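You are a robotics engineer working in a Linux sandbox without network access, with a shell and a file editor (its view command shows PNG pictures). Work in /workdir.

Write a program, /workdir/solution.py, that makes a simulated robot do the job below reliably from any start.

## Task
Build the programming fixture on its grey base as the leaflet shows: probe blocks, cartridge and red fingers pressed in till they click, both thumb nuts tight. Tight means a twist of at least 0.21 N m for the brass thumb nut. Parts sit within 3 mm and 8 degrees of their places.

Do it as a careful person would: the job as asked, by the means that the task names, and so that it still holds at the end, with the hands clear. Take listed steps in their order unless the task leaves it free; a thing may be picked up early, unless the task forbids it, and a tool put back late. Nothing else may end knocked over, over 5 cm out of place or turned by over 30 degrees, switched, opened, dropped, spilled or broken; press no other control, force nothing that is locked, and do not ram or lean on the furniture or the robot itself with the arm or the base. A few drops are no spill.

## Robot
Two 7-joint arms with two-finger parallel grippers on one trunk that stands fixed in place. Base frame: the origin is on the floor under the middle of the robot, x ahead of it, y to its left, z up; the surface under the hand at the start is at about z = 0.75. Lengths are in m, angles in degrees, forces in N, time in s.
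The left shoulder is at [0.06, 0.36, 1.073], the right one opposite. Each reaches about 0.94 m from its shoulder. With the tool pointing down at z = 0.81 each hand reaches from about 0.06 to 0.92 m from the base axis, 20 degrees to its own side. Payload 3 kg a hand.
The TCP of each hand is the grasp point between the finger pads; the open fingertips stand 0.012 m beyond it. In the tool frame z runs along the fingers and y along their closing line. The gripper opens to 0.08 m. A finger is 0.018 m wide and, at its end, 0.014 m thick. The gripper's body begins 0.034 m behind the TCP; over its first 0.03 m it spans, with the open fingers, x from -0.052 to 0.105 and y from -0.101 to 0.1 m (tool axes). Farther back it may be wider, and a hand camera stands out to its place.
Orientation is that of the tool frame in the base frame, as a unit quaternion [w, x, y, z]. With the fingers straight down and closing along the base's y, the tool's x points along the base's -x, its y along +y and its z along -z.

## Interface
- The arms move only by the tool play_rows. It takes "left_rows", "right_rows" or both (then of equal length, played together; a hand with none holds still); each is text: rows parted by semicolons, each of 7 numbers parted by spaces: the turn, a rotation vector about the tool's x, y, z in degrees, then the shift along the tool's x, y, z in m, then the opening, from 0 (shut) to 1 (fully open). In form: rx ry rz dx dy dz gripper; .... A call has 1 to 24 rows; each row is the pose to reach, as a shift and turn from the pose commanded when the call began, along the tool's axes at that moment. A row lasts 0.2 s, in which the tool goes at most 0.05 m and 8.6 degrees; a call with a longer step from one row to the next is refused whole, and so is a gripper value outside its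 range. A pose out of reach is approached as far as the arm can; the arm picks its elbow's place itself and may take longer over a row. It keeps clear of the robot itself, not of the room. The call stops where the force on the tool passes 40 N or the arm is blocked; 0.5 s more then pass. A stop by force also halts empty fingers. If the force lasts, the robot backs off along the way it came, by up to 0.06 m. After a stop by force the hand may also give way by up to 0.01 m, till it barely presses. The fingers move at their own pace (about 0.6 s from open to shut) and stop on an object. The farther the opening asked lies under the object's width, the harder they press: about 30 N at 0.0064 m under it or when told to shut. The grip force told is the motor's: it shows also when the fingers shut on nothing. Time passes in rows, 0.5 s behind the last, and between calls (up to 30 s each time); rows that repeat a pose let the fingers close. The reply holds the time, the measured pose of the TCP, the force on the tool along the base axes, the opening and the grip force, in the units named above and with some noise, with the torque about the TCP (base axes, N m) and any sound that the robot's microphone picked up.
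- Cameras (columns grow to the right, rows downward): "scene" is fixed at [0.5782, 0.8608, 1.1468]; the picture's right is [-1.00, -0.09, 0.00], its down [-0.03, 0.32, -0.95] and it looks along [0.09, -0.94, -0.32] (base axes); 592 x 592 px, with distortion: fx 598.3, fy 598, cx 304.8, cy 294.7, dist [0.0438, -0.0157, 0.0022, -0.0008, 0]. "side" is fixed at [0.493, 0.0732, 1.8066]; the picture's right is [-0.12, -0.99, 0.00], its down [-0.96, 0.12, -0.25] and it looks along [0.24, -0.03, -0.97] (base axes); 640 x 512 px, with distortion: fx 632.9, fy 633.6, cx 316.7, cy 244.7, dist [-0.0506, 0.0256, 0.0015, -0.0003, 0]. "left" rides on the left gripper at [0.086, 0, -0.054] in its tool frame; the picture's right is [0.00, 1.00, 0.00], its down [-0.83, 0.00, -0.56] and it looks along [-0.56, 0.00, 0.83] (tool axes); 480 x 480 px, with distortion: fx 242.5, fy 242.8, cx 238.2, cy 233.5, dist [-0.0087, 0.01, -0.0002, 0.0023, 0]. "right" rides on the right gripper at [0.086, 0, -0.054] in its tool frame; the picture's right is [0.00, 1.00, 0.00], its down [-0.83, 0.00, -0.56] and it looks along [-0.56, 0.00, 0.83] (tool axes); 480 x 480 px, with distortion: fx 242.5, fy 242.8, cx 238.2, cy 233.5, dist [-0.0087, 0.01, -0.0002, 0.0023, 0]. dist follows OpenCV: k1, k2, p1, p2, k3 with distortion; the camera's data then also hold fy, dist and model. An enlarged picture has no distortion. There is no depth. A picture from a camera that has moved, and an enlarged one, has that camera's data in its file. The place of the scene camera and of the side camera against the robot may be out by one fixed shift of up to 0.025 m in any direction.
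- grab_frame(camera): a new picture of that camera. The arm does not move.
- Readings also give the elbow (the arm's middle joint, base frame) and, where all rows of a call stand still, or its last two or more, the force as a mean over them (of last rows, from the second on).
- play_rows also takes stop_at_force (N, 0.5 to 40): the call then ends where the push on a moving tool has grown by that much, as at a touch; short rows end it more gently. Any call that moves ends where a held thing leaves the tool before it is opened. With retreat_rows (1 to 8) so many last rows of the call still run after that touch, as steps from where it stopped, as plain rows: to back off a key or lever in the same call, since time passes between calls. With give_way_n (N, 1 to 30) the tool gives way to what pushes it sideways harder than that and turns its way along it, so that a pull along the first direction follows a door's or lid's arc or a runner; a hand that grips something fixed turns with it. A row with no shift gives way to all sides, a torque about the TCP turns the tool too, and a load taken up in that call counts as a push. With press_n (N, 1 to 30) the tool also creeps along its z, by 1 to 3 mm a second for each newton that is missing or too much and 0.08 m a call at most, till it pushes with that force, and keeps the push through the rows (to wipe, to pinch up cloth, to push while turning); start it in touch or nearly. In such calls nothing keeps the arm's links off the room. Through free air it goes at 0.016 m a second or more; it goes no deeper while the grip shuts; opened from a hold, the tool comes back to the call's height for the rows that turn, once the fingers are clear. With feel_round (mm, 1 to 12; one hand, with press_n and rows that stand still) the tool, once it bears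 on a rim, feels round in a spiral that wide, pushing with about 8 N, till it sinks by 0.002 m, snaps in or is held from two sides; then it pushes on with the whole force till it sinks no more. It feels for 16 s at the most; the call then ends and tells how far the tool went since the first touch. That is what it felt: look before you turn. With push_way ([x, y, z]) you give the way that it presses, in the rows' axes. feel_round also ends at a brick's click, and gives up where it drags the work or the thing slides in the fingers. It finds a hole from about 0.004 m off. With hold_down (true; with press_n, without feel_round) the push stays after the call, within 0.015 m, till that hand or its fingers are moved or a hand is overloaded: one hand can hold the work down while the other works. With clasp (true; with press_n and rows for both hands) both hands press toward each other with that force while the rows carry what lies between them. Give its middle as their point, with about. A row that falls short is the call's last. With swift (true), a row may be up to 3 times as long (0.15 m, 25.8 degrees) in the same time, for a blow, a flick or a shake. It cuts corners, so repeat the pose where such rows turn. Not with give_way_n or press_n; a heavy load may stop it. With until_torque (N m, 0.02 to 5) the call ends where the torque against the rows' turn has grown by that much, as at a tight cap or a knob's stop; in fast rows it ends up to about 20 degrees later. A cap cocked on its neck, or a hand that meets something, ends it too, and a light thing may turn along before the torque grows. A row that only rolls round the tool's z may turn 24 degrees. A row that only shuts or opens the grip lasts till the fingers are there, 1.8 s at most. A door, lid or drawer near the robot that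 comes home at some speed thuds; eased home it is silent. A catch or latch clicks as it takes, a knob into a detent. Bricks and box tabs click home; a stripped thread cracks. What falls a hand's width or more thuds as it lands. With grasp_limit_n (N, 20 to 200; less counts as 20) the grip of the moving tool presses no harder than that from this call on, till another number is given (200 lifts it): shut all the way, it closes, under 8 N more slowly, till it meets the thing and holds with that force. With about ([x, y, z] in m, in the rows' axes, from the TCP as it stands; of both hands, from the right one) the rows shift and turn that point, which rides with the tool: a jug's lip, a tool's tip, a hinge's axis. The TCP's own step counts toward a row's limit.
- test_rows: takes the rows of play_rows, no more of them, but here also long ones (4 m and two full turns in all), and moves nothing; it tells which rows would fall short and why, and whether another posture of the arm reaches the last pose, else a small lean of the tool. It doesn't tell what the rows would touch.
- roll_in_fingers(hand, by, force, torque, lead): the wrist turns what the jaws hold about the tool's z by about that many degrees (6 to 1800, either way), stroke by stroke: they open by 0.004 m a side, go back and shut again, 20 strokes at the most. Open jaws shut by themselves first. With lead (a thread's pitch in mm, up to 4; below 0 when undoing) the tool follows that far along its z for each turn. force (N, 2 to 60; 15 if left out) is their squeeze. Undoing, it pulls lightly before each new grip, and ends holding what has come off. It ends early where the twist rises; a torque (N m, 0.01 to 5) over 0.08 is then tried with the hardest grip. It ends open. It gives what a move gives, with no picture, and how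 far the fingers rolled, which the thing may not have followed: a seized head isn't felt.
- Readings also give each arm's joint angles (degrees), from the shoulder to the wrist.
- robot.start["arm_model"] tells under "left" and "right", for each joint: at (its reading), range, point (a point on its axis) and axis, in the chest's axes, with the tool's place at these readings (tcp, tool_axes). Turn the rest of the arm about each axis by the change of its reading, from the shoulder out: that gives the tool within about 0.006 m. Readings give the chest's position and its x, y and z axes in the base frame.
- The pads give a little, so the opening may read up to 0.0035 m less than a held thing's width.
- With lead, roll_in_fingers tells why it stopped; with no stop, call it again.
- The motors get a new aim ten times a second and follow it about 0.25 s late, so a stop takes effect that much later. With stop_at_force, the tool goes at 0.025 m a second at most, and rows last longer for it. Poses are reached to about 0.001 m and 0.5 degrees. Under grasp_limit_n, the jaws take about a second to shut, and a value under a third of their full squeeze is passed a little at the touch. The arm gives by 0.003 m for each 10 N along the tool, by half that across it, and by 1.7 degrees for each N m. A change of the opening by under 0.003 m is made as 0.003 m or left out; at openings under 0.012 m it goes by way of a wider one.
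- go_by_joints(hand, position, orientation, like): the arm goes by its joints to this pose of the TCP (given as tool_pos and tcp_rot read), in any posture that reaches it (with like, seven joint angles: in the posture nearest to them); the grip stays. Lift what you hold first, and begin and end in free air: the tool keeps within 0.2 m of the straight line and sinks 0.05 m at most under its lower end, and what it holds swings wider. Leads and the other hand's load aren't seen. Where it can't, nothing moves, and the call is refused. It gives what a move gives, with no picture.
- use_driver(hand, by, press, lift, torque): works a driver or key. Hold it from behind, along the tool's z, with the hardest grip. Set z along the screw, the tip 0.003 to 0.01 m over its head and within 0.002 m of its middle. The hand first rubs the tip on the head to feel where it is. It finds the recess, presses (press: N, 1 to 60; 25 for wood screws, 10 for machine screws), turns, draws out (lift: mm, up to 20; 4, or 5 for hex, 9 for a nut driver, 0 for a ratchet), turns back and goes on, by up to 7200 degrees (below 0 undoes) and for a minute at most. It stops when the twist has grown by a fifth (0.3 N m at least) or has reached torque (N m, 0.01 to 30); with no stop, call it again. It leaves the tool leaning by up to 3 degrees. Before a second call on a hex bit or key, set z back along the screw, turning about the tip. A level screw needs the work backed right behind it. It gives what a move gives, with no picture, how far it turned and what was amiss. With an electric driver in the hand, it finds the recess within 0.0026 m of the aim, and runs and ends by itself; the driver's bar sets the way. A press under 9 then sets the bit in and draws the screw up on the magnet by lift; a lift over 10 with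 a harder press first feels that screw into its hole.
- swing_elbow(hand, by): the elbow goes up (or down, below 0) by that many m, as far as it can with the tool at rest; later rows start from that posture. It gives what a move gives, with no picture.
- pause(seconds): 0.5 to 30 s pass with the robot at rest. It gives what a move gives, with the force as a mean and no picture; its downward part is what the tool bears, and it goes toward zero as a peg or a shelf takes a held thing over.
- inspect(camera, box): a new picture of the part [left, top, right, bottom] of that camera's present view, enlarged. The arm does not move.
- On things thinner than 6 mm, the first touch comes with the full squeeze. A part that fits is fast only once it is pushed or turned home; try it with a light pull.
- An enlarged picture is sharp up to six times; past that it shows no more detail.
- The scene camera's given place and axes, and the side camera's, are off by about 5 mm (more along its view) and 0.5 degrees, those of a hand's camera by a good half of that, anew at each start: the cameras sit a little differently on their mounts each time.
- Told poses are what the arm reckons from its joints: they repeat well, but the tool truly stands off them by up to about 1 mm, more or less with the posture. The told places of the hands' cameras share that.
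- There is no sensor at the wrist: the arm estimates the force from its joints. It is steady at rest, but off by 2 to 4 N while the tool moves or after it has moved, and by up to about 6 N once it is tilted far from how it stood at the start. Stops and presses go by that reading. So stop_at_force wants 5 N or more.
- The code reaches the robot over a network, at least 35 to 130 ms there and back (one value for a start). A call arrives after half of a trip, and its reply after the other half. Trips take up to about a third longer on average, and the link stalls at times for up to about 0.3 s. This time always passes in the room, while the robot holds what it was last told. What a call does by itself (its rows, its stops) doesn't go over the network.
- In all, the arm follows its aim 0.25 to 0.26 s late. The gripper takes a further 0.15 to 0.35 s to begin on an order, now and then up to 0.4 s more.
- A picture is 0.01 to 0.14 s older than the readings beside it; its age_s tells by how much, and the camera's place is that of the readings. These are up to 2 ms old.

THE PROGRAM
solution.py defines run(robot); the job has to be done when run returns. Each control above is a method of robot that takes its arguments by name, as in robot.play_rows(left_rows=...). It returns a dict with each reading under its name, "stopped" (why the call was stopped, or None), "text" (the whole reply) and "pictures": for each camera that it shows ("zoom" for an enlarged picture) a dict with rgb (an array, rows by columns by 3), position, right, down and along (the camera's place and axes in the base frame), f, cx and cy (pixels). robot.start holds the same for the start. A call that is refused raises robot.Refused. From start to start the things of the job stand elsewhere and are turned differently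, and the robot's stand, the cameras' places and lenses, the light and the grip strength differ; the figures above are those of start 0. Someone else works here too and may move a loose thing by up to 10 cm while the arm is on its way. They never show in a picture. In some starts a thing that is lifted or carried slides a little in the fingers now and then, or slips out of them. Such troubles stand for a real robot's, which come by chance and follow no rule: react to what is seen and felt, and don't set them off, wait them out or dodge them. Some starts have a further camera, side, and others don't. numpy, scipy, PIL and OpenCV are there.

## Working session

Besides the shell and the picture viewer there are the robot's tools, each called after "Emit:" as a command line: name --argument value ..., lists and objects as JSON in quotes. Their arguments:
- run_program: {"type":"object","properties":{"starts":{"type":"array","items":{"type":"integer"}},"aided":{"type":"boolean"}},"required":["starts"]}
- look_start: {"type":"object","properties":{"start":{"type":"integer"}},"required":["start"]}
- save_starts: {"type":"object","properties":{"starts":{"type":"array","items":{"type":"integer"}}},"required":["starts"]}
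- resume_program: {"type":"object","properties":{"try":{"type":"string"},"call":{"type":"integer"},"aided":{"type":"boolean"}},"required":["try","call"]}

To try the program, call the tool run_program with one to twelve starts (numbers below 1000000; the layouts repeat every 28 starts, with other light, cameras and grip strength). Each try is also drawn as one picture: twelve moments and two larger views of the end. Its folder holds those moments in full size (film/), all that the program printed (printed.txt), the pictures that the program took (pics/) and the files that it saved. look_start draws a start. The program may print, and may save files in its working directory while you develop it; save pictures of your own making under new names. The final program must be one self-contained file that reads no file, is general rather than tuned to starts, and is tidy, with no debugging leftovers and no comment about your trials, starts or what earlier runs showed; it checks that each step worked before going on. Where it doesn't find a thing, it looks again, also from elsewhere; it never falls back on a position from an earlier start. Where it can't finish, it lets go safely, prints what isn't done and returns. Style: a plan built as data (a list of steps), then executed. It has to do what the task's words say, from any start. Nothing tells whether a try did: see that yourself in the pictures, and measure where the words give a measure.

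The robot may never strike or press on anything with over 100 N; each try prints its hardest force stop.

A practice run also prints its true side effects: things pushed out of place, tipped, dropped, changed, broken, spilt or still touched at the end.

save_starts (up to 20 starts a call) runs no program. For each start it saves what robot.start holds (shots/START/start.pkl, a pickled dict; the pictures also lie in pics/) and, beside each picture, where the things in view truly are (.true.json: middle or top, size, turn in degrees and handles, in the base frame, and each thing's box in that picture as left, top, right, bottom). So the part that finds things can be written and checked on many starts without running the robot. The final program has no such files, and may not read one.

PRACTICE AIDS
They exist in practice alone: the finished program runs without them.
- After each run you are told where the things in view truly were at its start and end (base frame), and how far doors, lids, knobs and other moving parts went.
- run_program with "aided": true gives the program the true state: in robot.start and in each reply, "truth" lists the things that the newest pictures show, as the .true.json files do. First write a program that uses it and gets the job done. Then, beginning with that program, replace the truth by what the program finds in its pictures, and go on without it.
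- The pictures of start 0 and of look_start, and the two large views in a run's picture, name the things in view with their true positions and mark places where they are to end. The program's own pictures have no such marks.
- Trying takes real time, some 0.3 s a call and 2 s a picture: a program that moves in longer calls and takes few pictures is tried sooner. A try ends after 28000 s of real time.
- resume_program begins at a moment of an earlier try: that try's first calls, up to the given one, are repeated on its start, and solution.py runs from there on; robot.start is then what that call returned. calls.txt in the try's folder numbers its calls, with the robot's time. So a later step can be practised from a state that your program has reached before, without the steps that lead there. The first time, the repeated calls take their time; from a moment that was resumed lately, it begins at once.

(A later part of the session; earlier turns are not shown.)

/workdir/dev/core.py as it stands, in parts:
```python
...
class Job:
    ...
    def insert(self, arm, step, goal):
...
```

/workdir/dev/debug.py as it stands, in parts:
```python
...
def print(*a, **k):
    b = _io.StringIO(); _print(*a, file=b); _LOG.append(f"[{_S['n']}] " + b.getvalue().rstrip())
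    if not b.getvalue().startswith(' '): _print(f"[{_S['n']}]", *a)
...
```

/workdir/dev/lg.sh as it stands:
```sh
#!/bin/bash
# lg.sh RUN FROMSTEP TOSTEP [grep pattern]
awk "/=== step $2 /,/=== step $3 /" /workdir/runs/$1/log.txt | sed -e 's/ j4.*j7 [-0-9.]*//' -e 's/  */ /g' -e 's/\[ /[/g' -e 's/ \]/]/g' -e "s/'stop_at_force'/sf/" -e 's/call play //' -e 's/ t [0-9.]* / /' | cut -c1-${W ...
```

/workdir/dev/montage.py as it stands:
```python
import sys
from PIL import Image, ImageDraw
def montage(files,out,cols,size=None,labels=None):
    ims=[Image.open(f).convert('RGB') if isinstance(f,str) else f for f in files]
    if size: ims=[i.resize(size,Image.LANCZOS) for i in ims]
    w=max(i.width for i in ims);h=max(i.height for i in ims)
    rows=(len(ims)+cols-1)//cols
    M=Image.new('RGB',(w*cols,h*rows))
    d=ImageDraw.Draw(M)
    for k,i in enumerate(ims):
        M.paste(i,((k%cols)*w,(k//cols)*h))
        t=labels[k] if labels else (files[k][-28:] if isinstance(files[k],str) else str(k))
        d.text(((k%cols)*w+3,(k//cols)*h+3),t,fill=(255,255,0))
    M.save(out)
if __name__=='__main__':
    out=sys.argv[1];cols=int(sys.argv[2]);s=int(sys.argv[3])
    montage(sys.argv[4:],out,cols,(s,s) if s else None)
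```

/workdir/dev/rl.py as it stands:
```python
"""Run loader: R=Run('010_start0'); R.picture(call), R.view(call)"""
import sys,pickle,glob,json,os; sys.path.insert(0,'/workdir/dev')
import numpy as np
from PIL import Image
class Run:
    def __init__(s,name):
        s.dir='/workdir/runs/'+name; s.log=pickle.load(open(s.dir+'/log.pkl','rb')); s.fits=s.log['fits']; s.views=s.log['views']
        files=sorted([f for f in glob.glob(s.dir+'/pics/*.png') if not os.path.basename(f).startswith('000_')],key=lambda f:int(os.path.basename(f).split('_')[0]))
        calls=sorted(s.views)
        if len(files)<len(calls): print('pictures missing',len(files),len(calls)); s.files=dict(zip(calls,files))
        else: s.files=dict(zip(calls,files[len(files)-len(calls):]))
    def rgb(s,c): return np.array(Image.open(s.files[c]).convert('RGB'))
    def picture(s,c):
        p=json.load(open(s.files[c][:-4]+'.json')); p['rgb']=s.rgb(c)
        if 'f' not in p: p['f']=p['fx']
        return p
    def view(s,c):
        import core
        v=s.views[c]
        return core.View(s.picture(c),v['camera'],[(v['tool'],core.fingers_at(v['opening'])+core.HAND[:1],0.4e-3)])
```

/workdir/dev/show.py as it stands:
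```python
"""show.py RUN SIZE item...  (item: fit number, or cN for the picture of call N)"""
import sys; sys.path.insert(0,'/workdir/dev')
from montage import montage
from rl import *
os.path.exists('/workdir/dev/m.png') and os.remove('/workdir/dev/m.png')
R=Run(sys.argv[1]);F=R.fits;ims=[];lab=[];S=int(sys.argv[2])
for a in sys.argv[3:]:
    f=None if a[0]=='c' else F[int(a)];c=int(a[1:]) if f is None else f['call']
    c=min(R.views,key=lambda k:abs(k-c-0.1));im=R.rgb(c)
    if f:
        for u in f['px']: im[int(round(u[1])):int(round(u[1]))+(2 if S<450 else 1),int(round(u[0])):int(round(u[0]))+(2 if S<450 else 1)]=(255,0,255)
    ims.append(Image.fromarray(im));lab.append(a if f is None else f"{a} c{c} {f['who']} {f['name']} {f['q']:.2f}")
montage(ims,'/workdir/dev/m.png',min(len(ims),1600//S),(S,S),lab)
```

Emit:
run_program --starts '[1,2,3,4,5,7,8,9]' --aided true

```text
start 1: the program ran to its end; ended at 873 s after 763 calls; force stops 0; side effects: none; picture: runs/017_start1/film.png
truly, at the start (base frame, m): cream nest plate middle [0.645, 0.384, 0.769], turned -98.0 degrees; orange pressure bar middle [0.749, 0.369, 0.77], turned -98.0 degrees; short white sleeve middle [0.849, 0.434, 0.761], turned -98.0 degrees; long black sleeve middle [0.841, 0.382, 0.766], turned -98.0 degrees; short white sleeve middle [0.834, 0.331, 0.761], turned -98.0 degrees; long black sleeve middle [0.827, 0.279, 0.766], turned -98.0 degrees; steel locating pin middle [0.876, -0.206, 0.782], turned -104.0 degrees; steel locating pin middle [0.866, -0.245, 0.782], turned -104.0 degrees; steel locating pin middle [0.856, -0.284, 0.782], turned -104.0 degrees; steel locating pin middle [0.846, -0.323, 0.782], turned -104.0 degrees; brown probe block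 middle [0.719, -0.175, 0.762], turned -61.0 degrees; red pressure finger middle [0.837, -0.362, 0.773], turned -104.0 degrees; brass thumb nut middle [0.643, -0.109, 0.757], turned -117.0 degrees; brown probe block middle [0.746, -0.286, 0.762], turned -97.0 degrees; red pressure finger middle [0.827, -0.401, 0.773], turned -104.0 degrees; brass thumb nut middle [0.641, -0.172, 0.757], turned -118.0 degrees
truly, at the end (base frame, m): cream nest plate middle [0.77, 0.04, 0.797], turned -90.0 degrees; orange pressure bar middle [0.749, 0.369, 0.77], turned -98.0 degrees; short white sleeve middle [0.77, -0.042, 0.787], turned -131.0 degrees; long black sleeve middle [0.841, 0.382, 0.766], turned -98.0 degrees; short white sleeve middle [0.77, 0.122, 0.787], turned -125.0 degrees; long black sleeve middle [0.827, 0.279, 0.766], turned -98.0 degrees; steel locating pin middle [0.792, 0.01, 0.805], turned 19.0 degrees; steel locating pin middle [0.748, 0.014, 0.806], turned -48.0 degrees; steel locating pin middle [0.636, 0.073, 0.755], turned -89.0 degrees; brown probe block middle [0.77, 0.008, 0.793], turned -90.0 degrees; red pressure finger middle [0.837, -0.362, 0.773], turned -104.0 degrees; brass thumb nut middle [0.643, -0.109, 0.757], turned -117.0 degrees; brown probe block middle [0.77, 0.072, 0.793], turned -91.0 degrees; red pressure finger middle [0.827, -0.401, 0.773], turned -104.0 degrees; brass thumb nut middle [0.641, -0.172, 0.757], turned -118.0 degrees; green firmware cartridge middle [0.818, 0.04, 0.795], turned -90.0 degrees
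[570] the locating pin does not sit in its place
[576] the locating pin is no longer where it was
[614] no locating pin is to be found
[651] no locating pin is to be found
[688] no locating pin is to be found
[725] no locating pin is to be found
[762] no locating pin is to be found
[762] gave up
real 680

start 2: the program ran to its end; ended at 1210 s after 920 calls; force stops 0; side effects: none; picture: runs/017_start2/film.png
truly, at the start (base frame, m): cream nest plate middle [0.627, 0.378, 0.769], turned -97.0 degrees; orange pressure bar middle [0.731, 0.365, 0.77], turned -97.0 degrees; short white sleeve middle [0.83, 0.432, 0.761], turned -97.0 degrees; long black sleeve middle [0.824, 0.38, 0.766], turned -97.0 degrees; short white sleeve middle [0.818, 0.329, 0.761], turned -97.0 degrees; long black sleeve middle [0.811, 0.277, 0.766], turned -97.0 degrees; steel locating pin middle [0.803, -0.187, 0.782], turned -73.0 degrees; steel locating pin middle [0.815, -0.225, 0.782], turned -73.0 degrees; steel locating pin middle [0.826, -0.264, 0.782], turned -73.0 degrees; steel locating pin middle [0.838, -0.302, 0.782], turned -73.0 degrees; brown probe block middle [0.657, -0.114, 0.762], turned -48.0 degrees; red pressure finger middle [0.849, -0.34, 0.773], turned -73.0 degrees; brass thumb nut middle [0.578, -0.13, 0.757], turned -56.0 degrees; brown probe block middle [0.719, -0.214, 0.762], turned -100.0 degrees; red pressure finger middle [0.86, -0.379, 0.773], turned -73.0 degrees; brass thumb nut middle [0.569, -0.186, 0.757], turned -117.0 degrees
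truly, at the end (base frame, m): cream nest plate middle [0.77, 0.041, 0.797], turned -91.0 degrees; orange pressure bar middle [0.77, 0.04, 0.828], turned -90.0 degrees; short white sleeve middle [0.77, -0.042, 0.787], turned -144.0 degrees; long black sleeve middle [0.77, 0.122, 0.812], turned -118.0 degrees; short white sleeve middle [0.77, 0.122, 0.787], turned -113.0 degrees; long black sleeve middle [0.77, -0.042, 0.812], turned -98.0 degrees; steel locating pin middle [0.788, -0.04, 0.804], turned 7.0 degrees; steel locating pin middle [0.72, 0.064, 0.785], turned -40.0 degrees; steel locating pin middle [0.732, 0.029, 0.79], turned 29.0 degrees; brown probe block middle [0.77, 0.072, 0.793], turned -90.0 degrees; red pressure finger middle [0.769, 0.008, 0.825], turned -36.0 degrees; brass thumb nut middle [0.77, 0.122, 0.839], turned -38.0 degrees; brown probe block middle [0.77, 0.008, 0.793], turned -91.0 degrees; red pressure finger middle [0.77, 0.072, 0.825], turned -11.0 degrees; brass thumb nut middle [0.77, -0.042, 0.839], turned -118.0 degrees; green firmware cartridge middle [0.818, 0.04, 0.795], turned -90.0 degrees
[197] the cartridge is no longer where it was
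real 1029

start 3: the program ran to its end; ended at 905 s after 852 calls; force stops 0; side effects: none; picture: runs/017_start3/film.png
truly, at the start (base frame, m): cream nest plate middle [0.672, 0.28, 0.769], turned -76.0 degrees; orange pressure bar middle [0.774, 0.305, 0.77], turned -76.0 degrees; short white sleeve middle [0.843, 0.402, 0.761], turned -76.0 degrees; long black sleeve middle [0.855, 0.352, 0.766], turned -76.0 degrees; short white sleeve middle [0.867, 0.301, 0.761], turned -76.0 degrees; long black sleeve middle [0.88, 0.251, 0.766], turned -76.0 degrees; steel locating pin middle [0.819, -0.147, 0.782], turned -74.0 degrees; steel locating pin middle [0.83, -0.186, 0.782], turned -74.0 degrees; steel locating pin middle [0.841, -0.224, 0.782], turned -74.0 degrees; steel locating pin middle [0.852, -0.263, 0.782], turned -74.0 degrees; brown probe block middle [0.72, -0.171, 0.762], turned -68.0 degrees; red pressure finger middle [0.863, -0.301, 0.773], turned -74.0 degrees; brass thumb nut middle [0.627, -0.212, 0.757], turned -114.0 degrees; brown probe block middle [0.717, -0.267, 0.762], turned -86.0 degrees; red pressure finger middle [0.873, -0.34, 0.773], turned -74.0 degrees; brass thumb nut middle [0.611, -0.268, 0.757], turned -72.0 degrees
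truly, at the end (base frame, m): cream nest plate middle [0.77, 0.04, 0.797], turned -90.0 degrees; orange pressure bar middle [0.774, 0.305, 0.77], turned -76.0 degrees; short white sleeve middle [0.77, 0.122, 0.787], turned -67.0 degrees; long black sleeve middle [0.855, 0.352, 0.766], turned -76.0 degrees; short white sleeve middle [0.769, -0.042, 0.787], turned -111.0 degrees; long black sleeve middle [0.88, 0.251, 0.766], turned -76.0 degrees; steel locating pin middle [0.715, 0.004, 0.785], turned -71.0 degrees; steel locating pin middle [0.882, -0.027, 0.755], turned 99.0 degrees; steel locating pin middle [0.795, 0.062, 0.804], turned 87.0 degrees; steel locating pin middle [0.763, 0.086, 0.802], turned -88.0 degrees; brown probe block middle [0.77, 0.008, 0.793], turned -90.0 degrees; red pressure finger middle [0.863, -0.301, 0.773], turned -74.0 degrees; brass thumb nut middle [0.627, -0.212, 0.757], turned -114.0 degrees; brown probe block middle [0.77, 0.072, 0.793], turned -90.0 degrees; red pressure finger middle [0.873, -0.34, 0.773], turned -74.0 degrees; brass thumb nut middle [0.611, -0.268, 0.757], turned -72.0 degrees
[625] the locating pin does not sit in its place
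[663] no locating pin is to be found
[701] no locating pin is to be found
[738] no locating pin is to be found
[776] no locating pin is to be found
[814] no locating pin is to be found
[851] no locating pin is to be found
[851] gave up
real 704

start 4: the program ran to its end; ended at 1299 s after 1024 calls; force stops 0; side effects: none; picture: runs/017_start4/film.png
truly, at the start (base frame, m): cream nest plate middle [0.648, 0.328, 0.769], turned -103.0 degrees; orange pressure bar middle [0.751, 0.305, 0.77], turned -103.0 degrees; short white sleeve middle [0.855, 0.362, 0.761], turned -103.0 degrees; long black sleeve middle [0.844, 0.311, 0.766], turned -103.0 degrees; short white sleeve middle [0.833, 0.261, 0.761], turned -103.0 degrees; long black sleeve middle [0.822, 0.21, 0.766], turned -103.0 degrees; steel locating pin middle [0.866, -0.187, 0.782], turned -98.0 degrees; steel locating pin middle [0.861, -0.226, 0.782], turned -98.0 degrees; steel locating pin middle [0.856, -0.266, 0.782], turned -98.0 degrees; steel locating pin middle [0.85, -0.306, 0.782], turned -98.0 degrees; brown probe block middle [0.635, -0.079, 0.762], turned -51.0 degrees; red pressure finger middle [0.845, -0.345, 0.773], turned -98.0 degrees; brass thumb nut middle [0.563, -0.066, 0.757], turned -70.0 degrees; brown probe block middle [0.766, -0.235, 0.762], turned -130.0 degrees; red pressure finger middle [0.84, -0.385, 0.773], turned -98.0 degrees; brass thumb nut middle [0.658, -0.145, 0.757], turned -119.0 degrees
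truly, at the end (base frame, m): cream nest plate middle [0.77, 0.039, 0.797], turned -90.0 degrees; orange pressure bar middle [0.77, 0.041, 0.828], turned -90.0 degrees; short white sleeve middle [0.77, -0.042, 0.787], turned -128.0 degrees; long black sleeve middle [0.77, 0.122, 0.812], turned -113.0 degrees; short white sleeve middle [0.77, 0.122, 0.787], turned -110.0 degrees; long black sleeve middle [0.77, -0.041, 0.812], turned -126.0 degrees; steel locating pin middle [0.75, 0.016, 0.802], turned -106.0 degrees; steel locating pin middle [0.794, 0.08, 0.805], turned -173.0 degrees; steel locating pin middle [0.801, 0.022, 0.79], turned -8.0 degrees; steel locating pin middle [0.751, 0.081, 0.802], turned -44.0 degrees; brown probe block middle [0.77, 0.072, 0.793], turned -90.0 degrees; red pressure finger middle [0.77, 0.073, 0.825], turned -102.0 degrees; brass thumb nut middle [0.77, 0.122, 0.839], turned -58.0 degrees; brown probe block middle [0.77, 0.008, 0.793], turned -90.0 degrees; red pressure finger middle [0.77, 0.009, 0.825], turned -59.0 degrees; brass thumb nut middle [0.77, -0.042, 0.839], turned -118.0 degrees
[125] the probe block is no longer where it was
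[260] the left arm stopped: stopped in row 3 (left hand): the held thing left the tool; the commanded pose is now the measured one
[261] the cartridge slipped out of the fingers
[399] the left arm stopped: stopped in row 5 (left hand): the held thing left the tool; the commanded pose is now the measured one
[400] the nest plate slipped out of the fingers
real 1074

start 5: the program ran to its end; ended at 1455 s after 1221 calls; force stops 0; side effects: none; picture: runs/017_start5/film.png
truly, at the start (base frame, m): cream nest plate middle [0.636, 0.364, 0.769], turned -100.0 degrees; orange pressure bar middle [0.739, 0.347, 0.77], turned -100.0 degrees; short white sleeve middle [0.841, 0.408, 0.761], turned -100.0 degrees; long black sleeve middle [0.832, 0.357, 0.766], turned -100.0 degrees; short white sleeve middle [0.824, 0.306, 0.761], turned -100.0 degrees; long black sleeve middle [0.815, 0.254, 0.766], turned -100.0 degrees; steel locating pin middle [0.873, -0.185, 0.782], turned -102.0 degrees; steel locating pin middle [0.865, -0.224, 0.782], turned -102.0 degrees; steel locating pin middle [0.856, -0.263, 0.782], turned -102.0 degrees; steel locating pin middle [0.848, -0.302, 0.782], turned -102.0 degrees; brown probe block middle [0.733, -0.144, 0.762], turned -85.0 degrees; red pressure finger middle [0.84, -0.341, 0.773], turned -102.0 degrees; brass thumb nut middle [0.552, -0.173, 0.757], turned -91.0 degrees; brown probe block middle [0.641, -0.196, 0.762], turned -101.0 degrees; red pressure finger middle [0.831, -0.38, 0.773], turned -102.0 degrees; brass thumb nut middle [0.672, -0.252, 0.757], turned -112.0 degrees
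truly, at the end (base frame, m): cream nest plate middle [0.769, 0.039, 0.797], turned -90.0 degrees; orange pressure bar middle [0.77, 0.04, 0.828], turned -90.0 degrees; short white sleeve middle [0.77, 0.122, 0.787], turned -120.0 degrees; long black sleeve middle [0.77, 0.123, 0.812], turned -116.0 degrees; short white sleeve middle [0.77, -0.042, 0.787], turned -113.0 degrees; long black sleeve middle [0.77, -0.042, 0.812], turned -107.0 degrees; steel locating pin middle [0.749, 0.016, 0.802], turned -98.0 degrees; steel locating pin middle [0.765, 0.08, 0.802], turned 139.0 degrees; steel locating pin middle [0.789, -0.002, 0.802], turned -93.0 degrees; steel locating pin middle [0.802, 0.051, 0.785], turned -165.0 degrees; brown probe block middle [0.77, 0.008, 0.793], turned -89.0 degrees; red pressure finger middle [0.769, 0.072, 0.825], turned -92.0 degrees; brass thumb nut middle [0.77, 0.122, 0.839], turned -58.0 degrees; brown probe block middle [0.77, 0.072, 0.793], turned -90.0 degrees; red pressure finger middle [0.77, 0.008, 0.825], turned -86.0 degrees; brass thumb nut middle [0.77, -0.042, 0.839], turned -103.0 degrees
[225] the cartridge is no longer where it was
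[763] the locating pin does not go down into its place
real 1229

start 7: the program ran to its end; ended at 916 s after 807 calls; force stops 0; side effects: none; picture: runs/017_start7/film.png
truly, at the start (base frame, m): cream nest plate middle [0.667, 0.317, 0.769], turned -67.0 degrees; orange pressure bar middle [0.764, 0.357, 0.77], turned -67.0 degrees; short white sleeve middle [0.817, 0.464, 0.761], turned -67.0 degrees; long black sleeve middle [0.837, 0.416, 0.766], turned -67.0 degrees; short white sleeve middle [0.857, 0.368, 0.761], turned -67.0 degrees; long black sleeve middle [0.877, 0.32, 0.766], turned -67.0 degrees; steel locating pin middle [0.824, -0.157, 0.782], turned -85.0 degrees; steel locating pin middle [0.827, -0.197, 0.782], turned -85.0 degrees; steel locating pin middle [0.83, -0.237, 0.782], turned -85.0 degrees; steel locating pin middle [0.834, -0.277, 0.782], turned -85.0 degrees; brown probe block middle [0.666, -0.185, 0.762], turned -93.0 degrees; red pressure finger middle [0.837, -0.317, 0.773], turned -85.0 degrees; brass thumb nut middle [0.606, -0.12, 0.757], turned -70.0 degrees; brown probe block middle [0.722, -0.218, 0.762], turned -113.0 degrees; red pressure finger middle [0.841, -0.357, 0.773], turned -85.0 degrees; brass thumb nut middle [0.565, -0.24, 0.757], turned -111.0 degrees
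truly, at the end (base frame, m): cream nest plate middle [0.77, 0.04, 0.797], turned -90.0 degrees; orange pressure bar middle [0.764, 0.357, 0.77], turned -67.0 degrees; short white sleeve middle [0.77, 0.122, 0.787], turned -93.0 degrees; long black sleeve middle [0.837, 0.416, 0.766], turned -67.0 degrees; short white sleeve middle [0.77, -0.042, 0.787], turned -108.0 degrees; long black sleeve middle [0.877, 0.32, 0.766], turned -67.0 degrees; steel locating pin middle [0.75, 0.081, 0.802], turned -67.0 degrees; steel locating pin middle [0.789, 0.018, 0.785], turned -24.0 degrees; steel locating pin middle [0.777, 0.06, 0.802], turned 95.0 degrees; steel locating pin middle [0.789, 0.094, 0.805], turned 9.0 degrees; brown probe block middle [0.77, 0.072, 0.793], turned -90.0 degrees; red pressure finger middle [0.837, -0.317, 0.773], turned -85.0 degrees; brass thumb nut middle [0.606, -0.12, 0.757], turned -70.0 degrees; brown probe block middle [0.77, 0.008, 0.793], turned -90.0 degrees; red pressure finger middle [0.841, -0.357, 0.773], turned -85.0 degrees; brass thumb nut middle [0.565, -0.24, 0.757], turned -111.0 degrees
[489] the locating pin does not sit in its place
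[595] no locating pin is to be found
[630] no locating pin is to be found
[666] no locating pin is to be found
[701] no locating pin is to be found
[735] no locating pin is to be found
[770] no locating pin is to be found
[806] no locating pin is to be found
[806] gave up
real 683

start 8: the program ran to its end; ended at 1381 s after 1121 calls; force stops 0; side effects: none; picture: runs/017_start8/film.png
truly, at the start (base frame, m): cream nest plate middle [0.664, 0.341, 0.769], turned -109.0 degrees; orange pressure bar middle [0.763, 0.307, 0.77], turned -109.0 degrees; short white sleeve middle [0.874, 0.351, 0.761], turned -109.0 degrees; long black sleeve middle [0.857, 0.302, 0.766], turned -109.0 degrees; short white sleeve middle [0.84, 0.253, 0.761], turned -109.0 degrees; long black sleeve middle [0.822, 0.203, 0.766], turned -109.0 degrees; steel locating pin middle [0.854, -0.166, 0.782], turned -106.0 degrees; steel locating pin middle [0.844, -0.205, 0.782], turned -106.0 degrees; steel locating pin middle [0.833, -0.243, 0.782], turned -106.0 degrees; steel locating pin middle [0.822, -0.282, 0.782], turned -106.0 degrees; brown probe block middle [0.644, -0.084, 0.762], turned -58.0 degrees; red pressure finger middle [0.811, -0.32, 0.773], turned -106.0 degrees; brass thumb nut middle [0.651, -0.161, 0.757], turned -100.0 degrees; brown probe block middle [0.71, -0.153, 0.762], turned -127.0 degrees; red pressure finger middle [0.801, -0.359, 0.773], turned -106.0 degrees; brass thumb nut middle [0.588, -0.258, 0.757], turned -100.0 degrees
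truly, at the end (base frame, m): cream nest plate middle [0.771, 0.04, 0.797], turned -90.0 degrees; orange pressure bar middle [0.77, 0.04, 0.828], turned -90.0 degrees; short white sleeve middle [0.77, -0.042, 0.787], turned -144.0 degrees; long black sleeve middle [0.77, -0.042, 0.812], turned -136.0 degrees; short white sleeve middle [0.77, 0.122, 0.787], turned -169.0 degrees; long black sleeve middle [0.77, 0.121, 0.812], turned -131.0 degrees; steel locating pin middle [0.764, 0.08, 0.802], turned -52.0 degrees; steel locating pin middle [0.785, 0.08, 0.805], turned -178.0 degrees; steel locating pin middle [0.784, 0.012, 0.805], turned -179.0 degrees; steel locating pin middle [0.75, 0.017, 0.802], turned -44.0 degrees; brown probe block middle [0.77, 0.072, 0.793], turned -90.0 degrees; red pressure finger middle [0.771, 0.072, 0.825], turned -104.0 degrees; brass thumb nut middle [0.77, 0.122, 0.839], turned -89.0 degrees; brown probe block middle [0.77, 0.008, 0.793], turned -90.0 degrees; red pressure finger middle [0.77, 0.008, 0.825], turned -68.0 degrees; brass thumb nut middle [0.77, -0.042, 0.839], turned -96.0 degrees
real 1109

start 9: the program ran to its end; ended at 1383 s after 1136 calls; force stops 0; side effects: none; picture: runs/017_start9/film.png
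truly, at the start (base frame, m): cream nest plate middle [0.631, 0.362, 0.769], turned -76.0 degrees; orange pressure bar middle [0.734, 0.387, 0.77], turned -76.0 degrees; short white sleeve middle [0.803, 0.484, 0.761], turned -76.0 degrees; long black sleeve middle [0.815, 0.433, 0.766], turned -76.0 degrees; short white sleeve middle [0.827, 0.383, 0.761], turned -76.0 degrees; long black sleeve middle [0.839, 0.332, 0.766], turned -76.0 degrees; steel locating pin middle [0.877, -0.161, 0.782], turned -97.0 degrees; steel locating pin middle [0.872, -0.201, 0.782], turned -97.0 degrees; steel locating pin middle [0.866, -0.24, 0.782], turned -97.0 degrees; steel locating pin middle [0.861, -0.28, 0.782], turned -97.0 degrees; brown probe block middle [0.646, -0.113, 0.762], turned -57.0 degrees; red pressure finger middle [0.856, -0.32, 0.773], turned -97.0 degrees; brass thumb nut middle [0.639, -0.197, 0.757], turned -89.0 degrees; brown probe block middle [0.749, -0.171, 0.762], turned -62.0 degrees; red pressure finger middle [0.851, -0.36, 0.773], turned -97.0 degrees; brass thumb nut middle [0.649, -0.326, 0.757], turned -107.0 degrees
truly, at the end (base frame, m): cream nest plate middle [0.77, 0.04, 0.797], turned -90.0 degrees; orange pressure bar middle [0.77, 0.04, 0.828], turned -90.0 degrees; short white sleeve middle [0.77, 0.122, 0.787], turned -89.0 degrees; long black sleeve middle [0.77, -0.042, 0.812], turned -136.0 degrees; short white sleeve middle [0.77, -0.042, 0.787], turned -98.0 degrees; long black sleeve middle [0.77, 0.122, 0.812], turned -98.0 degrees; steel locating pin middle [0.751, 0.017, 0.802], turned -105.0 degrees; steel locating pin middle [0.75, 0.081, 0.802], turned -77.0 degrees; brown probe block middle [0.77, 0.072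, 0.792], turned -90.0 degrees; red pressure finger middle [0.77, 0.072, 0.825], turned -86.0 degrees; brass thumb nut middle [0.77, 0.122, 0.839], turned -57.0 degrees; brown probe block middle [0.77, 0.008, 0.793], turned -90.0 degrees; red pressure finger middle [0.77, 0.008, 0.825], turned -56.0 degrees; brass thumb nut middle [0.77, -0.042, 0.839], turned -92.0 degrees; green firmware cartridge middle [0.818, 0.04, 0.795], turned -89.0 degrees; blue plate rest middle [0.717, 0.383, 0.758], turned -76.0 degrees
[193] the probe block has turned too far in the fingers
[200] the probe block has turned too far in the fingers
real 1123
```

```bash
cd /workdir; W=230 dev/lg.sh 017_start8 6 8 | cut -c1-215 | head -75
```

```text
[491] === step 6 locating pin clock 541.3 real 407
[491] route [843.71 -204.97 781.12] right cost 5.3 width 0.009000000000000001 lean 24 yaw 10 -> 20 slack 35 at [0.49 -2.8 23.52]
[492] l 2 [769.5 78.5 872.7] F [-1.0, 2.0, 0.7] o 0.0627 0.1
[493] l 15 [438.9 460.6 1005.9] F [-0.8, 0.2, 0.8] o 0.0627 0.1
[494] r 15 [840.5 -205.1 839.9] F [-4.0, -1.0, -0.1] o 0.0163 0.0
[496] fit#145 measure locating pin 1 q=0.96 [842.63 -204.85 781.12] yaw -92.14 tilt 0.0 d [-0.15 0.11 -0.] [-0. -0. -2.01] true-err [-1.37 0.15 -0.88] tilt 0
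[497] r 6 {sf: 9} [841.3 -205.5 811.4] F [-2.4, -0.6, -0.3] o 0.0163 0.0
[499] fit#146 measure locating pin 1 q=0.95 [842.82 -204.93 781.12] yaw -93.13 tilt 0.0 d [-0.23 0. -0.] [-0. -0. -1.] true-err [-1.18 0.07 -0.88] tilt 0
[499] fit#147 measure locating pin 2 q=0.93 [842.5 -204.9 781.22] yaw -93.88 tilt 0.0 d [0.11 0.04 -0.09] [0. -0. -0.75] true-err [-1.5 0.1 -0.78] tilt 0
[500] r 3 {sf: 9} [840.6 -205.4 797.4] F [-2.2, -0.3, 0.9] o 0.0163 0.2
[502] fit#148 measure locating pin 1 q=0.84 [842.02 -205.18 781.22] yaw -98.39 tilt 0.0 d [0.07 0.06 -0.] [0. -0. -4.51] true-err [-1.98 -0.18 -0.78] tilt 0
[502] fit#149 measure locating pin 3 q=0.83 [842.98 -204.94 780.91] yaw -101.05 tilt 0.0 d [0.18 0.03 -0.13] [0. 0. -2.66] true-err [-1.02 0.06 -1.09] tilt 0
[503] r 1 {sf: 12} [840.2 -204.7 796.6] F [-2.6, -2.0, 0.2] o 0.0163 0.0
[504] r 1 {sf: 12} [840.4 -204.8 795.2] F [-3.6, -0.7, 0.2] o 0.0163 0.1
[505] r 1 {sf: 12} [840.6 -205.2 795.6] F [-3.8, -0.8, -0.3] o 0.0163 0.0
[506] r 3 [840.5 -204.9 795.6] F [-3.7, -1.1, -0.7] o 0.0077 27.2
[507] fit#150 measure locating pin 1 q=1.00 [842.25 -205.03 780.91] yaw -100.93 tilt 0.0 d [-0.1 0.04 -0.] [0. 0. 0.12] true-err [-1.75 -0.03 -1.09] tilt 0
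[508] r 5 [840.5 -205.1 812.5] F [-1.4, -0.6, 0.2] o 0.0077 27.1
[509] fit#151 check_load locating pin 1 q=0.96 [842.28 -205.22 797.81] yaw -100.93 tilt 0.0 d [0. 0. -0.] [-0. -0. -0.] true-err [-1.72 -0.22 -0.19] tilt 0
[509] fit#152 check_load locating pin 1 q=0.98 [842.84 -205.24 797.71] yaw -100.93 tilt 0.5 d [-0.47 -0.01 0.32] [0.04 -0.51 -0.02] true-err [-1.16 -0.24 -0.29] tilt 0
[510] r 4 [840.2 -205.1 882.7] F [-4.5, -0.9, -0.2] o 0.0077 26.7
[511] r 8 [788.3 61.3 885.5] F [-1.9, -2.2, -0.1] o 0.0077 26.8
[512] r 4 [787.5 62.1 835.2] F [-2.4, -0.6, -0.5] o 0.0077 27.0
[514] fit#153 check_load locating pin 1 q=0.97 [789.33 62.59 820.43] yaw -79.95 tilt 0.5 d [0. 0. -0.] [0. 0. 0.] true-err [-1.67 -0.41 -0.57] tilt 1
[514] fit#154 check_load locating pin 1 q=0.96 [789.86 62.79 820.33] yaw -79.96 tilt 0.8 d [-0.48 0. 0.33] [-0.05 -0.39 0.02] true-err [-1.14 -0.21 -0.67] tilt 1
[515] fit#155 aim nest plate 1 q=1.00 [768.97 39.22 796.03] yaw -89.85 tilt 0.0 d [-0.16 -0.13 0.12] [-0. -0. 0.19] true-err [-1.03 -0.78 -0.97] tilt 0
[516] r 1 {sf: 12} [787.5 62.4 827.2] F [-3.6, -0.9, 0.0] o 0.0077 26.5
[517] r 1 {sf: 12} [787.6 62. 826.9] F [-3.2, -1.3, 0.0] o 0.0077 26.9
[518] r 1 {sf: 12} [786.9 61.7 826.6] F [-1.6, -1.1, -2.6] o 0.0077 27.2
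[519] r 1 {sf: 12} [786.9 61.6 826.6] F [-1.9, -1.0, -2.3] o 0.0077 27.2
[520] r 1 {sf: 12} [786.9 61.6 826.6] F [-1.7, -1.2, -2.3] o 0.0077 26.9
[521] r 10 {sf: 7} [787.4 61.9 815.3] F [-2.0, -1.8, 2.2] o 0.0077 27.3
[522] fit#156 check_load locating pin 1 q=0.95 [789.16 62.46 800.54] yaw -79.98 tilt 0.3 d [0. -0. -0.] [0. -0. 0.] true-err [-0.84 -0.54 -1.46] tilt 0
[522] fit#157 check_load locating pin 1 q=0.80 [789. 62.28 800.89] yaw -80.01 tilt 4.2 d [0.05 -0.11 -0.4] [0.01 -3.9 0.] true-err [-1. -0.72 -1.11] tilt 0
[522] fit#158 check_load locating pin 1 q=0.94 [789.57 62.6 800.46] yaw -79.98 tilt 0.5 d [-2.95 -0.02 1.37] [0.02 -12.22 -0.01] true-err [-0.43 -0.4 -1.54] tilt 0
[522] height -0.5 of -0.5 nudge [0. 0. 0.] off [0.3 0.19]
[523] r 3 [787.2 61.8 814.8] F [-2.9, -0.4, -0.9] o 0.0146 0.0
[524] r 5 [787.3 61.6 859.4] F [-3.3, -1.7, -1.1] o 0.0146 0.1
[526] fit#159 confirm locating pin 1 q=0.93 [789.13 62.77 801.] yaw -80.05 tilt 0.0 d [0.05 0.08 -0.05] [0. -0. -0.01] true-err [-0.87 -0.23 -1.] tilt 0
[526] confirm 0.93 0.54
[526] === step 7 locating pin clock 580.7 real 437
[526] route [832.88 -243.44 781.12] right cost 0.6 width 0.009000000000000001 lean 8 yaw 10 -> 40 slack 20 at [0.17 -0.96 22.3]
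[527] r 1 [786.9 61.1 875.2] F [-2.6, -1.6, 0.6] o 0.0146 0.0
[528] r 9 [831.4 -243. 876.2] F [-1.6, -2.2, 0.3] o 0.0146 0.0
[529] r 3 [833. -243.1 840.8] F [-4.0, -1.5, 0.1] o 0.0146 0.0
[531] fit#160 measure locating pin 1 q=0.91 [832.5 -243.53 781.12] yaw -90.10 tilt 0.0 d [-0.16 0.13 0.] [-0. -0. -0.01] true-err [-0.5 -0.53 -0.88] tilt 0
[532] r 7 {sf: 9} [832. -243.4 809.] F [-4.3, -1.6, -0.5] o 0.0146 0.1
[534] fit#161 measure locating pin 1 q=0.95 [832.18 -243.53 781.12] yaw -90.92 tilt 0.0 d [-0.06 0.05 -0.] [-0. -0. -0.82] true-err [-0.82 -0.53 -0.88] tilt 0
[534] fit#162 measure locating pin 2 q=0.93 [832.86 -243.43 780.69] yaw -89.73 tilt 0.0 d [-0.14 -0.02 0.16] [-0. 0. 1.19] true-err [-0.14 -0.43 -1.31] tilt 0
[535] r 3 {sf: 9} [832.8 -243.3 795.2] F [-1.8, -1.2, 1.9] o 0.0146 0.0
[537] fit#163 measure locating pin 1 q=0.97 [832.49 -243.31 780.69] yaw -90.94 tilt 0.0 d [-0.08 0.04 0.] [0. 0. -1.21] true-err [-0.51 -0.31 -1.31] tilt 0
[537] fit#164 measure locating pin 3 q=0.85 [833.36 -243.28 780.31] yaw -93.26 tilt 0.0 d [-0.08 -0.04 0.13] [0. -0. -2.32] true-err [0.36 -0.28 -1.69] tilt 0
[538] r 1 {sf: 12} [832.7 -243.1 794.9] F [-2.7, 0.2, 1.0] o 0.0146 0.1
[539] r 1 {sf: 12} [832.9 -243.5 794.4] F [-3.5, -1.9, -1.9] o 0.0146 0.1
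[540] r 1 {sf: 12} [832.9 -243.5 794.2] F [-2.9, -1.4, -2.3] o 0.0146 0.0
[541] r 3 [832.9 -243.4 794.3] F [-2.7, -1.4, -2.1] o 0.0078 26.8
[542] fit#165 measure locating pin 1 q=0.97 [834.08 -243.19 780.31] yaw -93.14 tilt 0.0 d [-0.13 -0.01 0.] [-0. -0. 0.11] true-err [1.08 -0.19 -1.69] tilt 0
[543] r 5 [832.7 -243.5 809.6] F [-1.7, -2.4, 1.4] o 0.0078 27.2
[544] fit#166 check_load locating pin 1 q=0.80 [833.9 -243.28 795.61] yaw -93.13 tilt 0.0 d [-0. 0. -0.] [-0. -0. 0.] true-err [0.9 -0.28 -2.39] tilt 0
[544] fit#167 check_load locating pin 1 q=0.97 [832. -243.62 796.51] yaw -93.13 tilt 0.3 d [1.78 -0.1 -1.16] [0.24 -0.16 -0.03] true-err [-1. -0.62 -1.49] tilt 0
[545] r 4 [832.7 -243.3 882.5] F [-2.6, -0.3, -0.3] o 0.0078 27.7
[546] r 8 [789. -1.9 882.9] F [-2.2, -2.8, -1.2] o 0.0078 27.0
[547] r 4 [789.7 -1.5 834.7] F [-3.1, -1.6, 1.2] o 0.0078 27.3
[549] fit#168 check_load locating pin 1 q=0.99 [788.96 -1.89 821.55] yaw -59.94 tilt 0.1 d [-0. 0. -0.01] [0. 0. 0.] true-err [-1.04 -0.89 -0.45] tilt 0
[549] fit#169 check_load locating pin 1 q=0.99 [788.85 -1.96 821.62] yaw -59.94 tilt 0.3 d [0.12 0.03 -0.08] [-0.13 -0.14 0.02] true-err [-1.15 -0.96 -0.38] tilt 0
[550] fit#170 aim nest plate 1 q=0.99 [769.09 39.19 796.08] yaw -89.98 tilt 0.0 d [0.12 -0.04 0.05] [0. -0. -0.13] true-err [-0.91 -0.81 -0.92] tilt 0
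[551] r 1 {sf: 12} [790.4 -1.4 825.4] F [-4.9, -2.5, -0.2] o 0.0078 26.5
[552] r 1 {sf: 12} [789.9 -1.6 824.9] F [-3.5, -2.0, -0.3] o 0.0078 27.3
[553] r 10 {sf: 7} [789.5 -1.5 814.2] F [-2.2, -2.1, 2.3] o 0.0078 26.5
[554] fit#171 check_load locating pin 1 q=0.99 [788.84 -1.81 801.06] yaw -59.94 tilt 0.2 d [-0. 0. 0.] [-0. -0. -0.] true-err [-1.16 -0.81 -0.94] tilt 0
[554] fit#172 check_load locating pin 1 q=0.98 [788.8 -1.8 801.09] yaw -59.94 tilt 0.3 d [0.02 0.04 -0.04] [-0.08 -0.2 0.01] true-err [-1.2 -0.8 -0.91] tilt 0
[554] height 0.0 of -0.5 nudge [0. 0. 0.] off [-0.24 -0.01]
[555] r 3 [789.5 -1.5 814.3] F [-2.4, -2.4, 0.6] o 0.0148 0.1
[556] r 5 [789.3 -1.3 858.5] F [-1.4, -4.1, -1.2] o 0.015 0.1
[558] fit#173 confirm locating pin 1 q=0.81 [788.89 -1.31 801.11] yaw -59.85 tilt 0.0 d [-0.18 0.07 0.06] [0. -0. -0.01] true-err [-1.11 -0.31 -0.89] tilt 0
```

```bash
cd /workdir; cat > dev/trace.py <<'E'
"""trace.py RUN NAME: changes of the true places of things of that name near the base"""
import sys; sys.path.insert(0,'/workdir/dev')
from rl import *
R=Run(sys.argv[1]);seen=set();st={v['call']:k for k,v in R.log['states'].items()};prev=None
for c in sorted(R.views):
    T=R.views[c]['truth'] or [];T=T['things'] if isinstance(T,dict) else T
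    now=[(tuple(int(round(x*1e3)) for x in t['centre']),t['tilt']) for t in T if sys.argv[2] in t['name'] and -0.1<t['centre'][1]<0.18]
    key=[(p[0]//3,p[1]//3,p[2]//3,t//5) for p,t in now]
    if set(key)-seen: print(c,'step',max([k for cc,k in st.items() if cc<=c],default=-1),now)
    seen|=set(key)
E
python3 dev/trace.py 017_start8 pin | cut -c1-200; python3 dev/trace.py 017_start7 pin | cut -c1-200
```

```text
514 step 6 [((791, 63, 821), 1)]
522 step 6 [((790, 63, 802), 0)]
549 step 7 [((790, 63, 802), 0), ((790, -1, 822), 0)]
554 step 7 [((790, 63, 802), 0), ((790, -1, 802), 0)]
582 step 8 [((750, 80, 823), 1), ((790, 63, 802), 0), ((790, -1, 802), 0)]
595 step 8 [((749, 81, 802), 0), ((789, 63, 802), 0), ((789, -1, 802), 0)]
621 step 9 [((749, 81, 802), 0), ((789, 63, 802), 0), ((789, -1, 802), 0), ((748, 15, 822), 0)]
630 step 9 [((749, 80, 802), 0), ((789, 63, 802), 0), ((789, -1, 802), 0), ((750, 17, 805), 0)]
643 step 9 [((749, 80, 802), 0), ((789, 63, 802), 0), ((789, -1, 802), 0), ((749, 17, 805), 0)]
656 step 9 [((749, 80, 800), 11), ((788, 62, 807), 11), ((788, -2, 807), 11), ((750, 16, 805), 0)]
667 step 9 [((750, 80, 802), 0), ((789, 63, 802), 0), ((789, -1, 802), 0), ((750, 17, 805), 1)]
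677 step 9 [((750, 80, 802), 0), ((789, 62, 802), 0), ((789, -2, 802), 0), ((750, 16, 805), 1)]
685 step 9 [((765, 81, 802), 93), ((786, 81, 805), 90), ((785, 12, 805), 90), ((750, 16, 805), 2)]
697 step 9 [((764, 81, 802), 93), ((785, 81, 805), 90), ((784, 12, 805), 90), ((749, 18, 802), 0)]
701 step 10 [((764, 81, 802), 93), ((786, 81, 805), 90), ((785, 12, 805), 90), ((750, 17, 802), 0)]
797 step 12 [((764, 81, 802), 93), ((785, 80, 805), 90), ((785, 12, 805), 90), ((751, 17, 802), 0)]
832 step 12 [((764, 80, 802), 92), ((785, 80, 805), 90), ((785, 12, 805), 90), ((751, 17, 802), 0)]
406 step 6 [((790, 63, 821), 0)]
412 step 6 [((791, 64, 802), 0)]
438 step 7 [((791, -2, 822), 0), ((790, 63, 802), 0)]
449 step 7 [((790, -1, 802), 0), ((790, 63, 802), 0)]
453 step 8 [((789, -1, 802), 0), ((775, 59, 802), 93)]
476 step 8 [((789, -1, 802), 0), ((775, 59, 802), 93), ((750, 81, 822), 0)]
484 step 8 [((789, -1, 802), 0), ((775, 59, 802), 93), ((749, 81, 802), 0)]
488 step 8 [((789, 18, 785), 90), ((777, 60, 802), 93), ((791, 95, 805), 90)]
542 step 8 [((749, 80, 822), 0), ((789, 18, 785), 90), ((777, 60, 802), 93), ((791, 95, 805), 90)]
555 step 8 [((750, 81, 802), 0), ((789, 18, 785), 90), ((777, 60, 802), 93), ((789, 94, 805), 90)]
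```

```bash
cd /workdir; cat > dev/calls.sh <<'E'
#!/bin/bash
# calls.sh RUN FROMCALL TOCALL [pattern]
awk -v a=$2 -v b=$3 '{c=substr($1,2)+0} c>=a&&c<=b' /workdir/runs/$1/log.txt | sed -e 's/ j4.*j7 [-0-9.]*//' -e 's/  */ /g' -e 's/\[ /[/g' -e 's/ \]/]/g' -e "s/'stop_at_force'/sf/" -e 's/call play //' -e 's/ t [0-9.]* / /' -e 's/ yaw [-0-9.]*//' | cut -c1-${W:-200} | grep -E "${4:-.}"
E
chmod +x dev/calls.sh; dev/calls.sh 017_start7 446 453; echo; dev/calls.sh 017_start7 481 488; echo;  dev/calls.sh 017_start8 626 686 'sf: 7|height|l 1 \['
```

```text
[446] r 1 {sf: 12} [789.7 -2.8 825.4] F [0.1, 0.1, -0.4] o 0.0079 31.3
[447] r 1 {sf: 12} [789. -1.8 826.2] F [-2.1, 0.9, -1.0] o 0.0079 31.0
[448] r 10 {sf: 7} [789. -1.6 815.9] F [-0.7, -0.2, -0.9] o 0.0079 31.0
[449] fit#145 check_load locating pin 1 q=0.98 [790.04 -0.76 802.14] tilt 0.3 d [0. -0. -0.] [0. 0. -0.] true-err [0.04 0.24 0.14] tilt 0
[449] fit#146 check_load locating pin 1 q=0.98 [789.68 -1.29 802.41] tilt 0.1 d [0.58 -0.08 -0.39] [0.05 -0.33 -0.01] true-err [-0.32 -0.29 0.41] tilt 0
[449] height 0.0 of -0.5 nudge [0. 0. 0.] off [-0.22 0.39]
[450] r 3 [789.3 -1.8 816.4] F [1.6, -0.4, 0.3] o 0.0145 0.1
[451] r 5 [789.3 -2.1 861.1] F [-0.8, -0.7, -3.0] o 0.0149 0.0
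[453] fit#147 confirm locating pin 1 q=0.80 [789.51 -1.28 802.14] tilt 0.0 d [-0.07 0.07 0.04] [0. -0. -0.01] true-err [0.51 -0.28 0.14] tilt 0
[453] confirm 0.8 0.72
[453] === step 8 locating pin clock 534.6 real 390
[453] route [833.98 -276.5 782.21] right cost 0.6 width 0.009000000000000001 lean 12 -> 30 slack 27 at [0.25 -1.43 22.7]

[481] r 1 {sf: 12} [748. 81.2 827.] F [0.2, -0.5, 0.1] o 0.0079 31.7
[482] r 1 {sf: 12} [748.1 80.8 826.1] F [0.1, -0.1, 0.7] o 0.0079 31.0
[483] r 10 {sf: 7} [748.3 80.8 815.7] F [-2.4, -1.5, -0.8] o 0.0079 30.8
[484] fit#159 check_load locating pin 1 q=1.00 [749.09 80.73 802.21] tilt 0.2 d [0. -0. -0.] [0. -0. -0.] true-err [0.09 -0.27 0.21] tilt 0
[484] fit#160 check_load locating pin 1 q=1.00 [749.36 80.84 802.11] tilt 0.5 d [-0.26 -0.04 0.16] [0.01 -0.31 -0.] true-err [0.36 -0.16 0.11] tilt 0
[484] height -0.0 of -0.5 nudge [0. 0. 0.] off [0.26 -0.13]
[485] r 3 [748.2 81. 815.] F [-1.7, -1.4, 0.4] o 0.0149 0.0
[486] r 5 [748. 80.7 860.5] F [-2.5, -0.9, -1.0] o 0.0149 0.1
[488] fit#161 confirm locating pin 1 q=0.23 [748.77 81.23 802.23] tilt 0.0 d [0.1 0.02 0.01] [0. -0. -0.] true-err [-28.23 21.23 0.23] tilt 93
[488] confirm 0.23 0.34

[629] r 10 {sf: 7} [750. 17. 816.4] F [-4.2, -1.4, 6.1] o 0.0078 27.1
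[630] height 1.9 of -0.5 nudge [0. 0. 0.] off [0.76 0.66]
[642] r 10 {sf: 7} [749.6 16.7 816.6] F [-3.5, -1.3, 4.4] o 0.0078 27.0
[643] height 2.1 of -0.5 nudge [-0.32 0.29 0.] off [0.38 0.38]
[655] r 10 {sf: 7} [749.9 16.2 816.7] F [-1.6, 0.2, 4.5] o 0.0078 26.9
[656] height 2.2 of -0.5 nudge [0.04 -0.51 0.] off [0.68 -0.11]
[666] r 10 {sf: 7} [749.8 16.9 816.6] F [-4.1, -0.7, 5.1] o 0.0078 26.8
[667] height 2.1 of -0.5 nudge [0.36 0.47 0.] off [0.56 0.57]
[676] r 10 {sf: 7} [749.6 16.6 816.5] F [-2.8, -1.0, 4.5] o 0.0078 26.9
[677] height 2.0 of -0.5 nudge [-0.66 -0.12 0.] off [0.36 0.27]
[684] r 10 {sf: 7} [750.8 16.3 816.5] F [-5.1, 0.2, 6.7] o 0.0078 27.4
[685] height 2.7 of -0.5 nudge [0.63 -0.4 0.] off [1.28 -0.54]
```

```bash
cd /workdir; grep -h "route" runs/017_start8/log.txt | sed -n 9,13p; python3 dev/show.py 017_start8 400 c630 c656 c677 c685; cp dev/m.png dev/m2.png; python3 dev/show.py 017_start7 400 c449 c453 c484 c488; python3 -c "
from PIL import Image
a=Image.open('dev/m2.png');b=Image.open('dev/m.png');c=Image.new('RGB',(1600,800));c.paste(a,(0,0));c.paste(b,(0,400));c.save('dev/m.png')"; for s in 1 2 3 4 5 9; do echo $s; python3 dev/trace.py 017_start$s pin | cut -c1-200 | grep -E "\), ([0-9]{2,3}|[3-9])\)" | head -4; done
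```

```text
[491]   route [ 843.71 -204.97  781.12] right cost 5.3 width 0.009000000000000001 lean 24 yaw 10 -> 20 slack 35 at [ 0.49 -2.8  23.52]
[526]   route [ 832.88 -243.44  781.12] right cost 0.6 width 0.009000000000000001 lean 8 yaw 10 -> 40 slack 20 at [ 0.17 -0.96 22.3 ]
[558]   route [ 854.52 -166.42  781.12] right cost 0.6 width 0.009000000000000001 lean 12 yaw 10 -> 30 slack 28 at [ 0.25 -1.43 22.7 ]
[599]   route [ 822.15 -281.97  781.12] right cost 0.2 width 0.009000000000000001 lean 4 yaw -0 -> 60 slack 33 at [-0.   -0.49 21.83]
[701]   route [823.89 202.78 765.12] left cost 0.1 width 0.018000000000000002 lean 4 yaw 1 -> -20 slack 71 at [-0.   -0.49 23.53]
1
569 step 9 [((790, 63, 802), 0), ((792, 10, 805), 90), ((748, 14, 806), 28), ((636, 73, 755), 90)]
2
465 step 8 [((795, -42, 805), 90), ((792, 60, 806), 34), ((749, 81, 802), 2)]
491 step 9 [((795, -42, 805), 90), ((792, 60, 806), 34), ((749, 81, 802), 0), ((749, 18, 822), 0)]
504 step 9 [((781, -43, 805), 90), ((792, 60, 807), 32), ((749, 81, 801), 2), ((749, 17, 802), 0)]
508 step 10 [((780, -43, 805), 90), ((793, 60, 806), 29), ((751, 80, 802), 0), ((750, 17, 802), 0)]
3
601 step 9 [((749, 16, 804), 4), ((882, -27, 755), 90), ((790, 63, 802), 0), ((763, 86, 802), 93)]
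620 step 9 [((749, 17, 802), 1), ((882, -27, 755), 90), ((789, 63, 802), 0), ((763, 86, 802), 93)]
624 step 9 [((715, 4, 785), 90), ((882, -27, 755), 90), ((795, 62, 804), 92), ((763, 86, 802), 93)]
4
556 step 8 [((789, 63, 804), 5), ((789, -1, 804), 5), ((750, 81, 801), 2)]
560 step 9 [((794, 80, 805), 90), ((801, 22, 790), 179), ((751, 81, 802), 0)]
582 step 9 [((748, 16, 823), 0), ((794, 80, 805), 90), ((801, 22, 790), 179), ((751, 81, 802), 0)]
590 step 9 [((750, 16, 802), 0), ((794, 80, 805), 90), ((801, 22, 790), 179), ((751, 81, 802), 0)]
5
545 step 7 [((790, 63, 799), 13), ((788, -2, 808), 0)]
558 step 7 [((790, 62, 799), 13), ((788, -2, 808), 0)]
563 step 7 [((790, 62, 799), 13), ((790, -2, 804), 2)]
632 step 9 [((747, 17, 807), 0), ((788, 63, 808), 13), ((788, -1, 808), 13), ((749, 80, 799), 13)]
9
565 step 8 [((789, -4, 785), 90), ((790, -1, 802), 0)]
588 step 8 [((789, -4, 785), 90), ((790, -1, 802), 0), ((751, 81, 822), 0)]
596 step 8 [((789, -4, 785), 90), ((789, -1, 802), 0), ((749, 81, 802), 0)]
624 step 9 [((749, 17, 822), 0), ((789, -4, 785), 90), ((789, -1, 802), 0), ((749, 81, 802), 0)]
```

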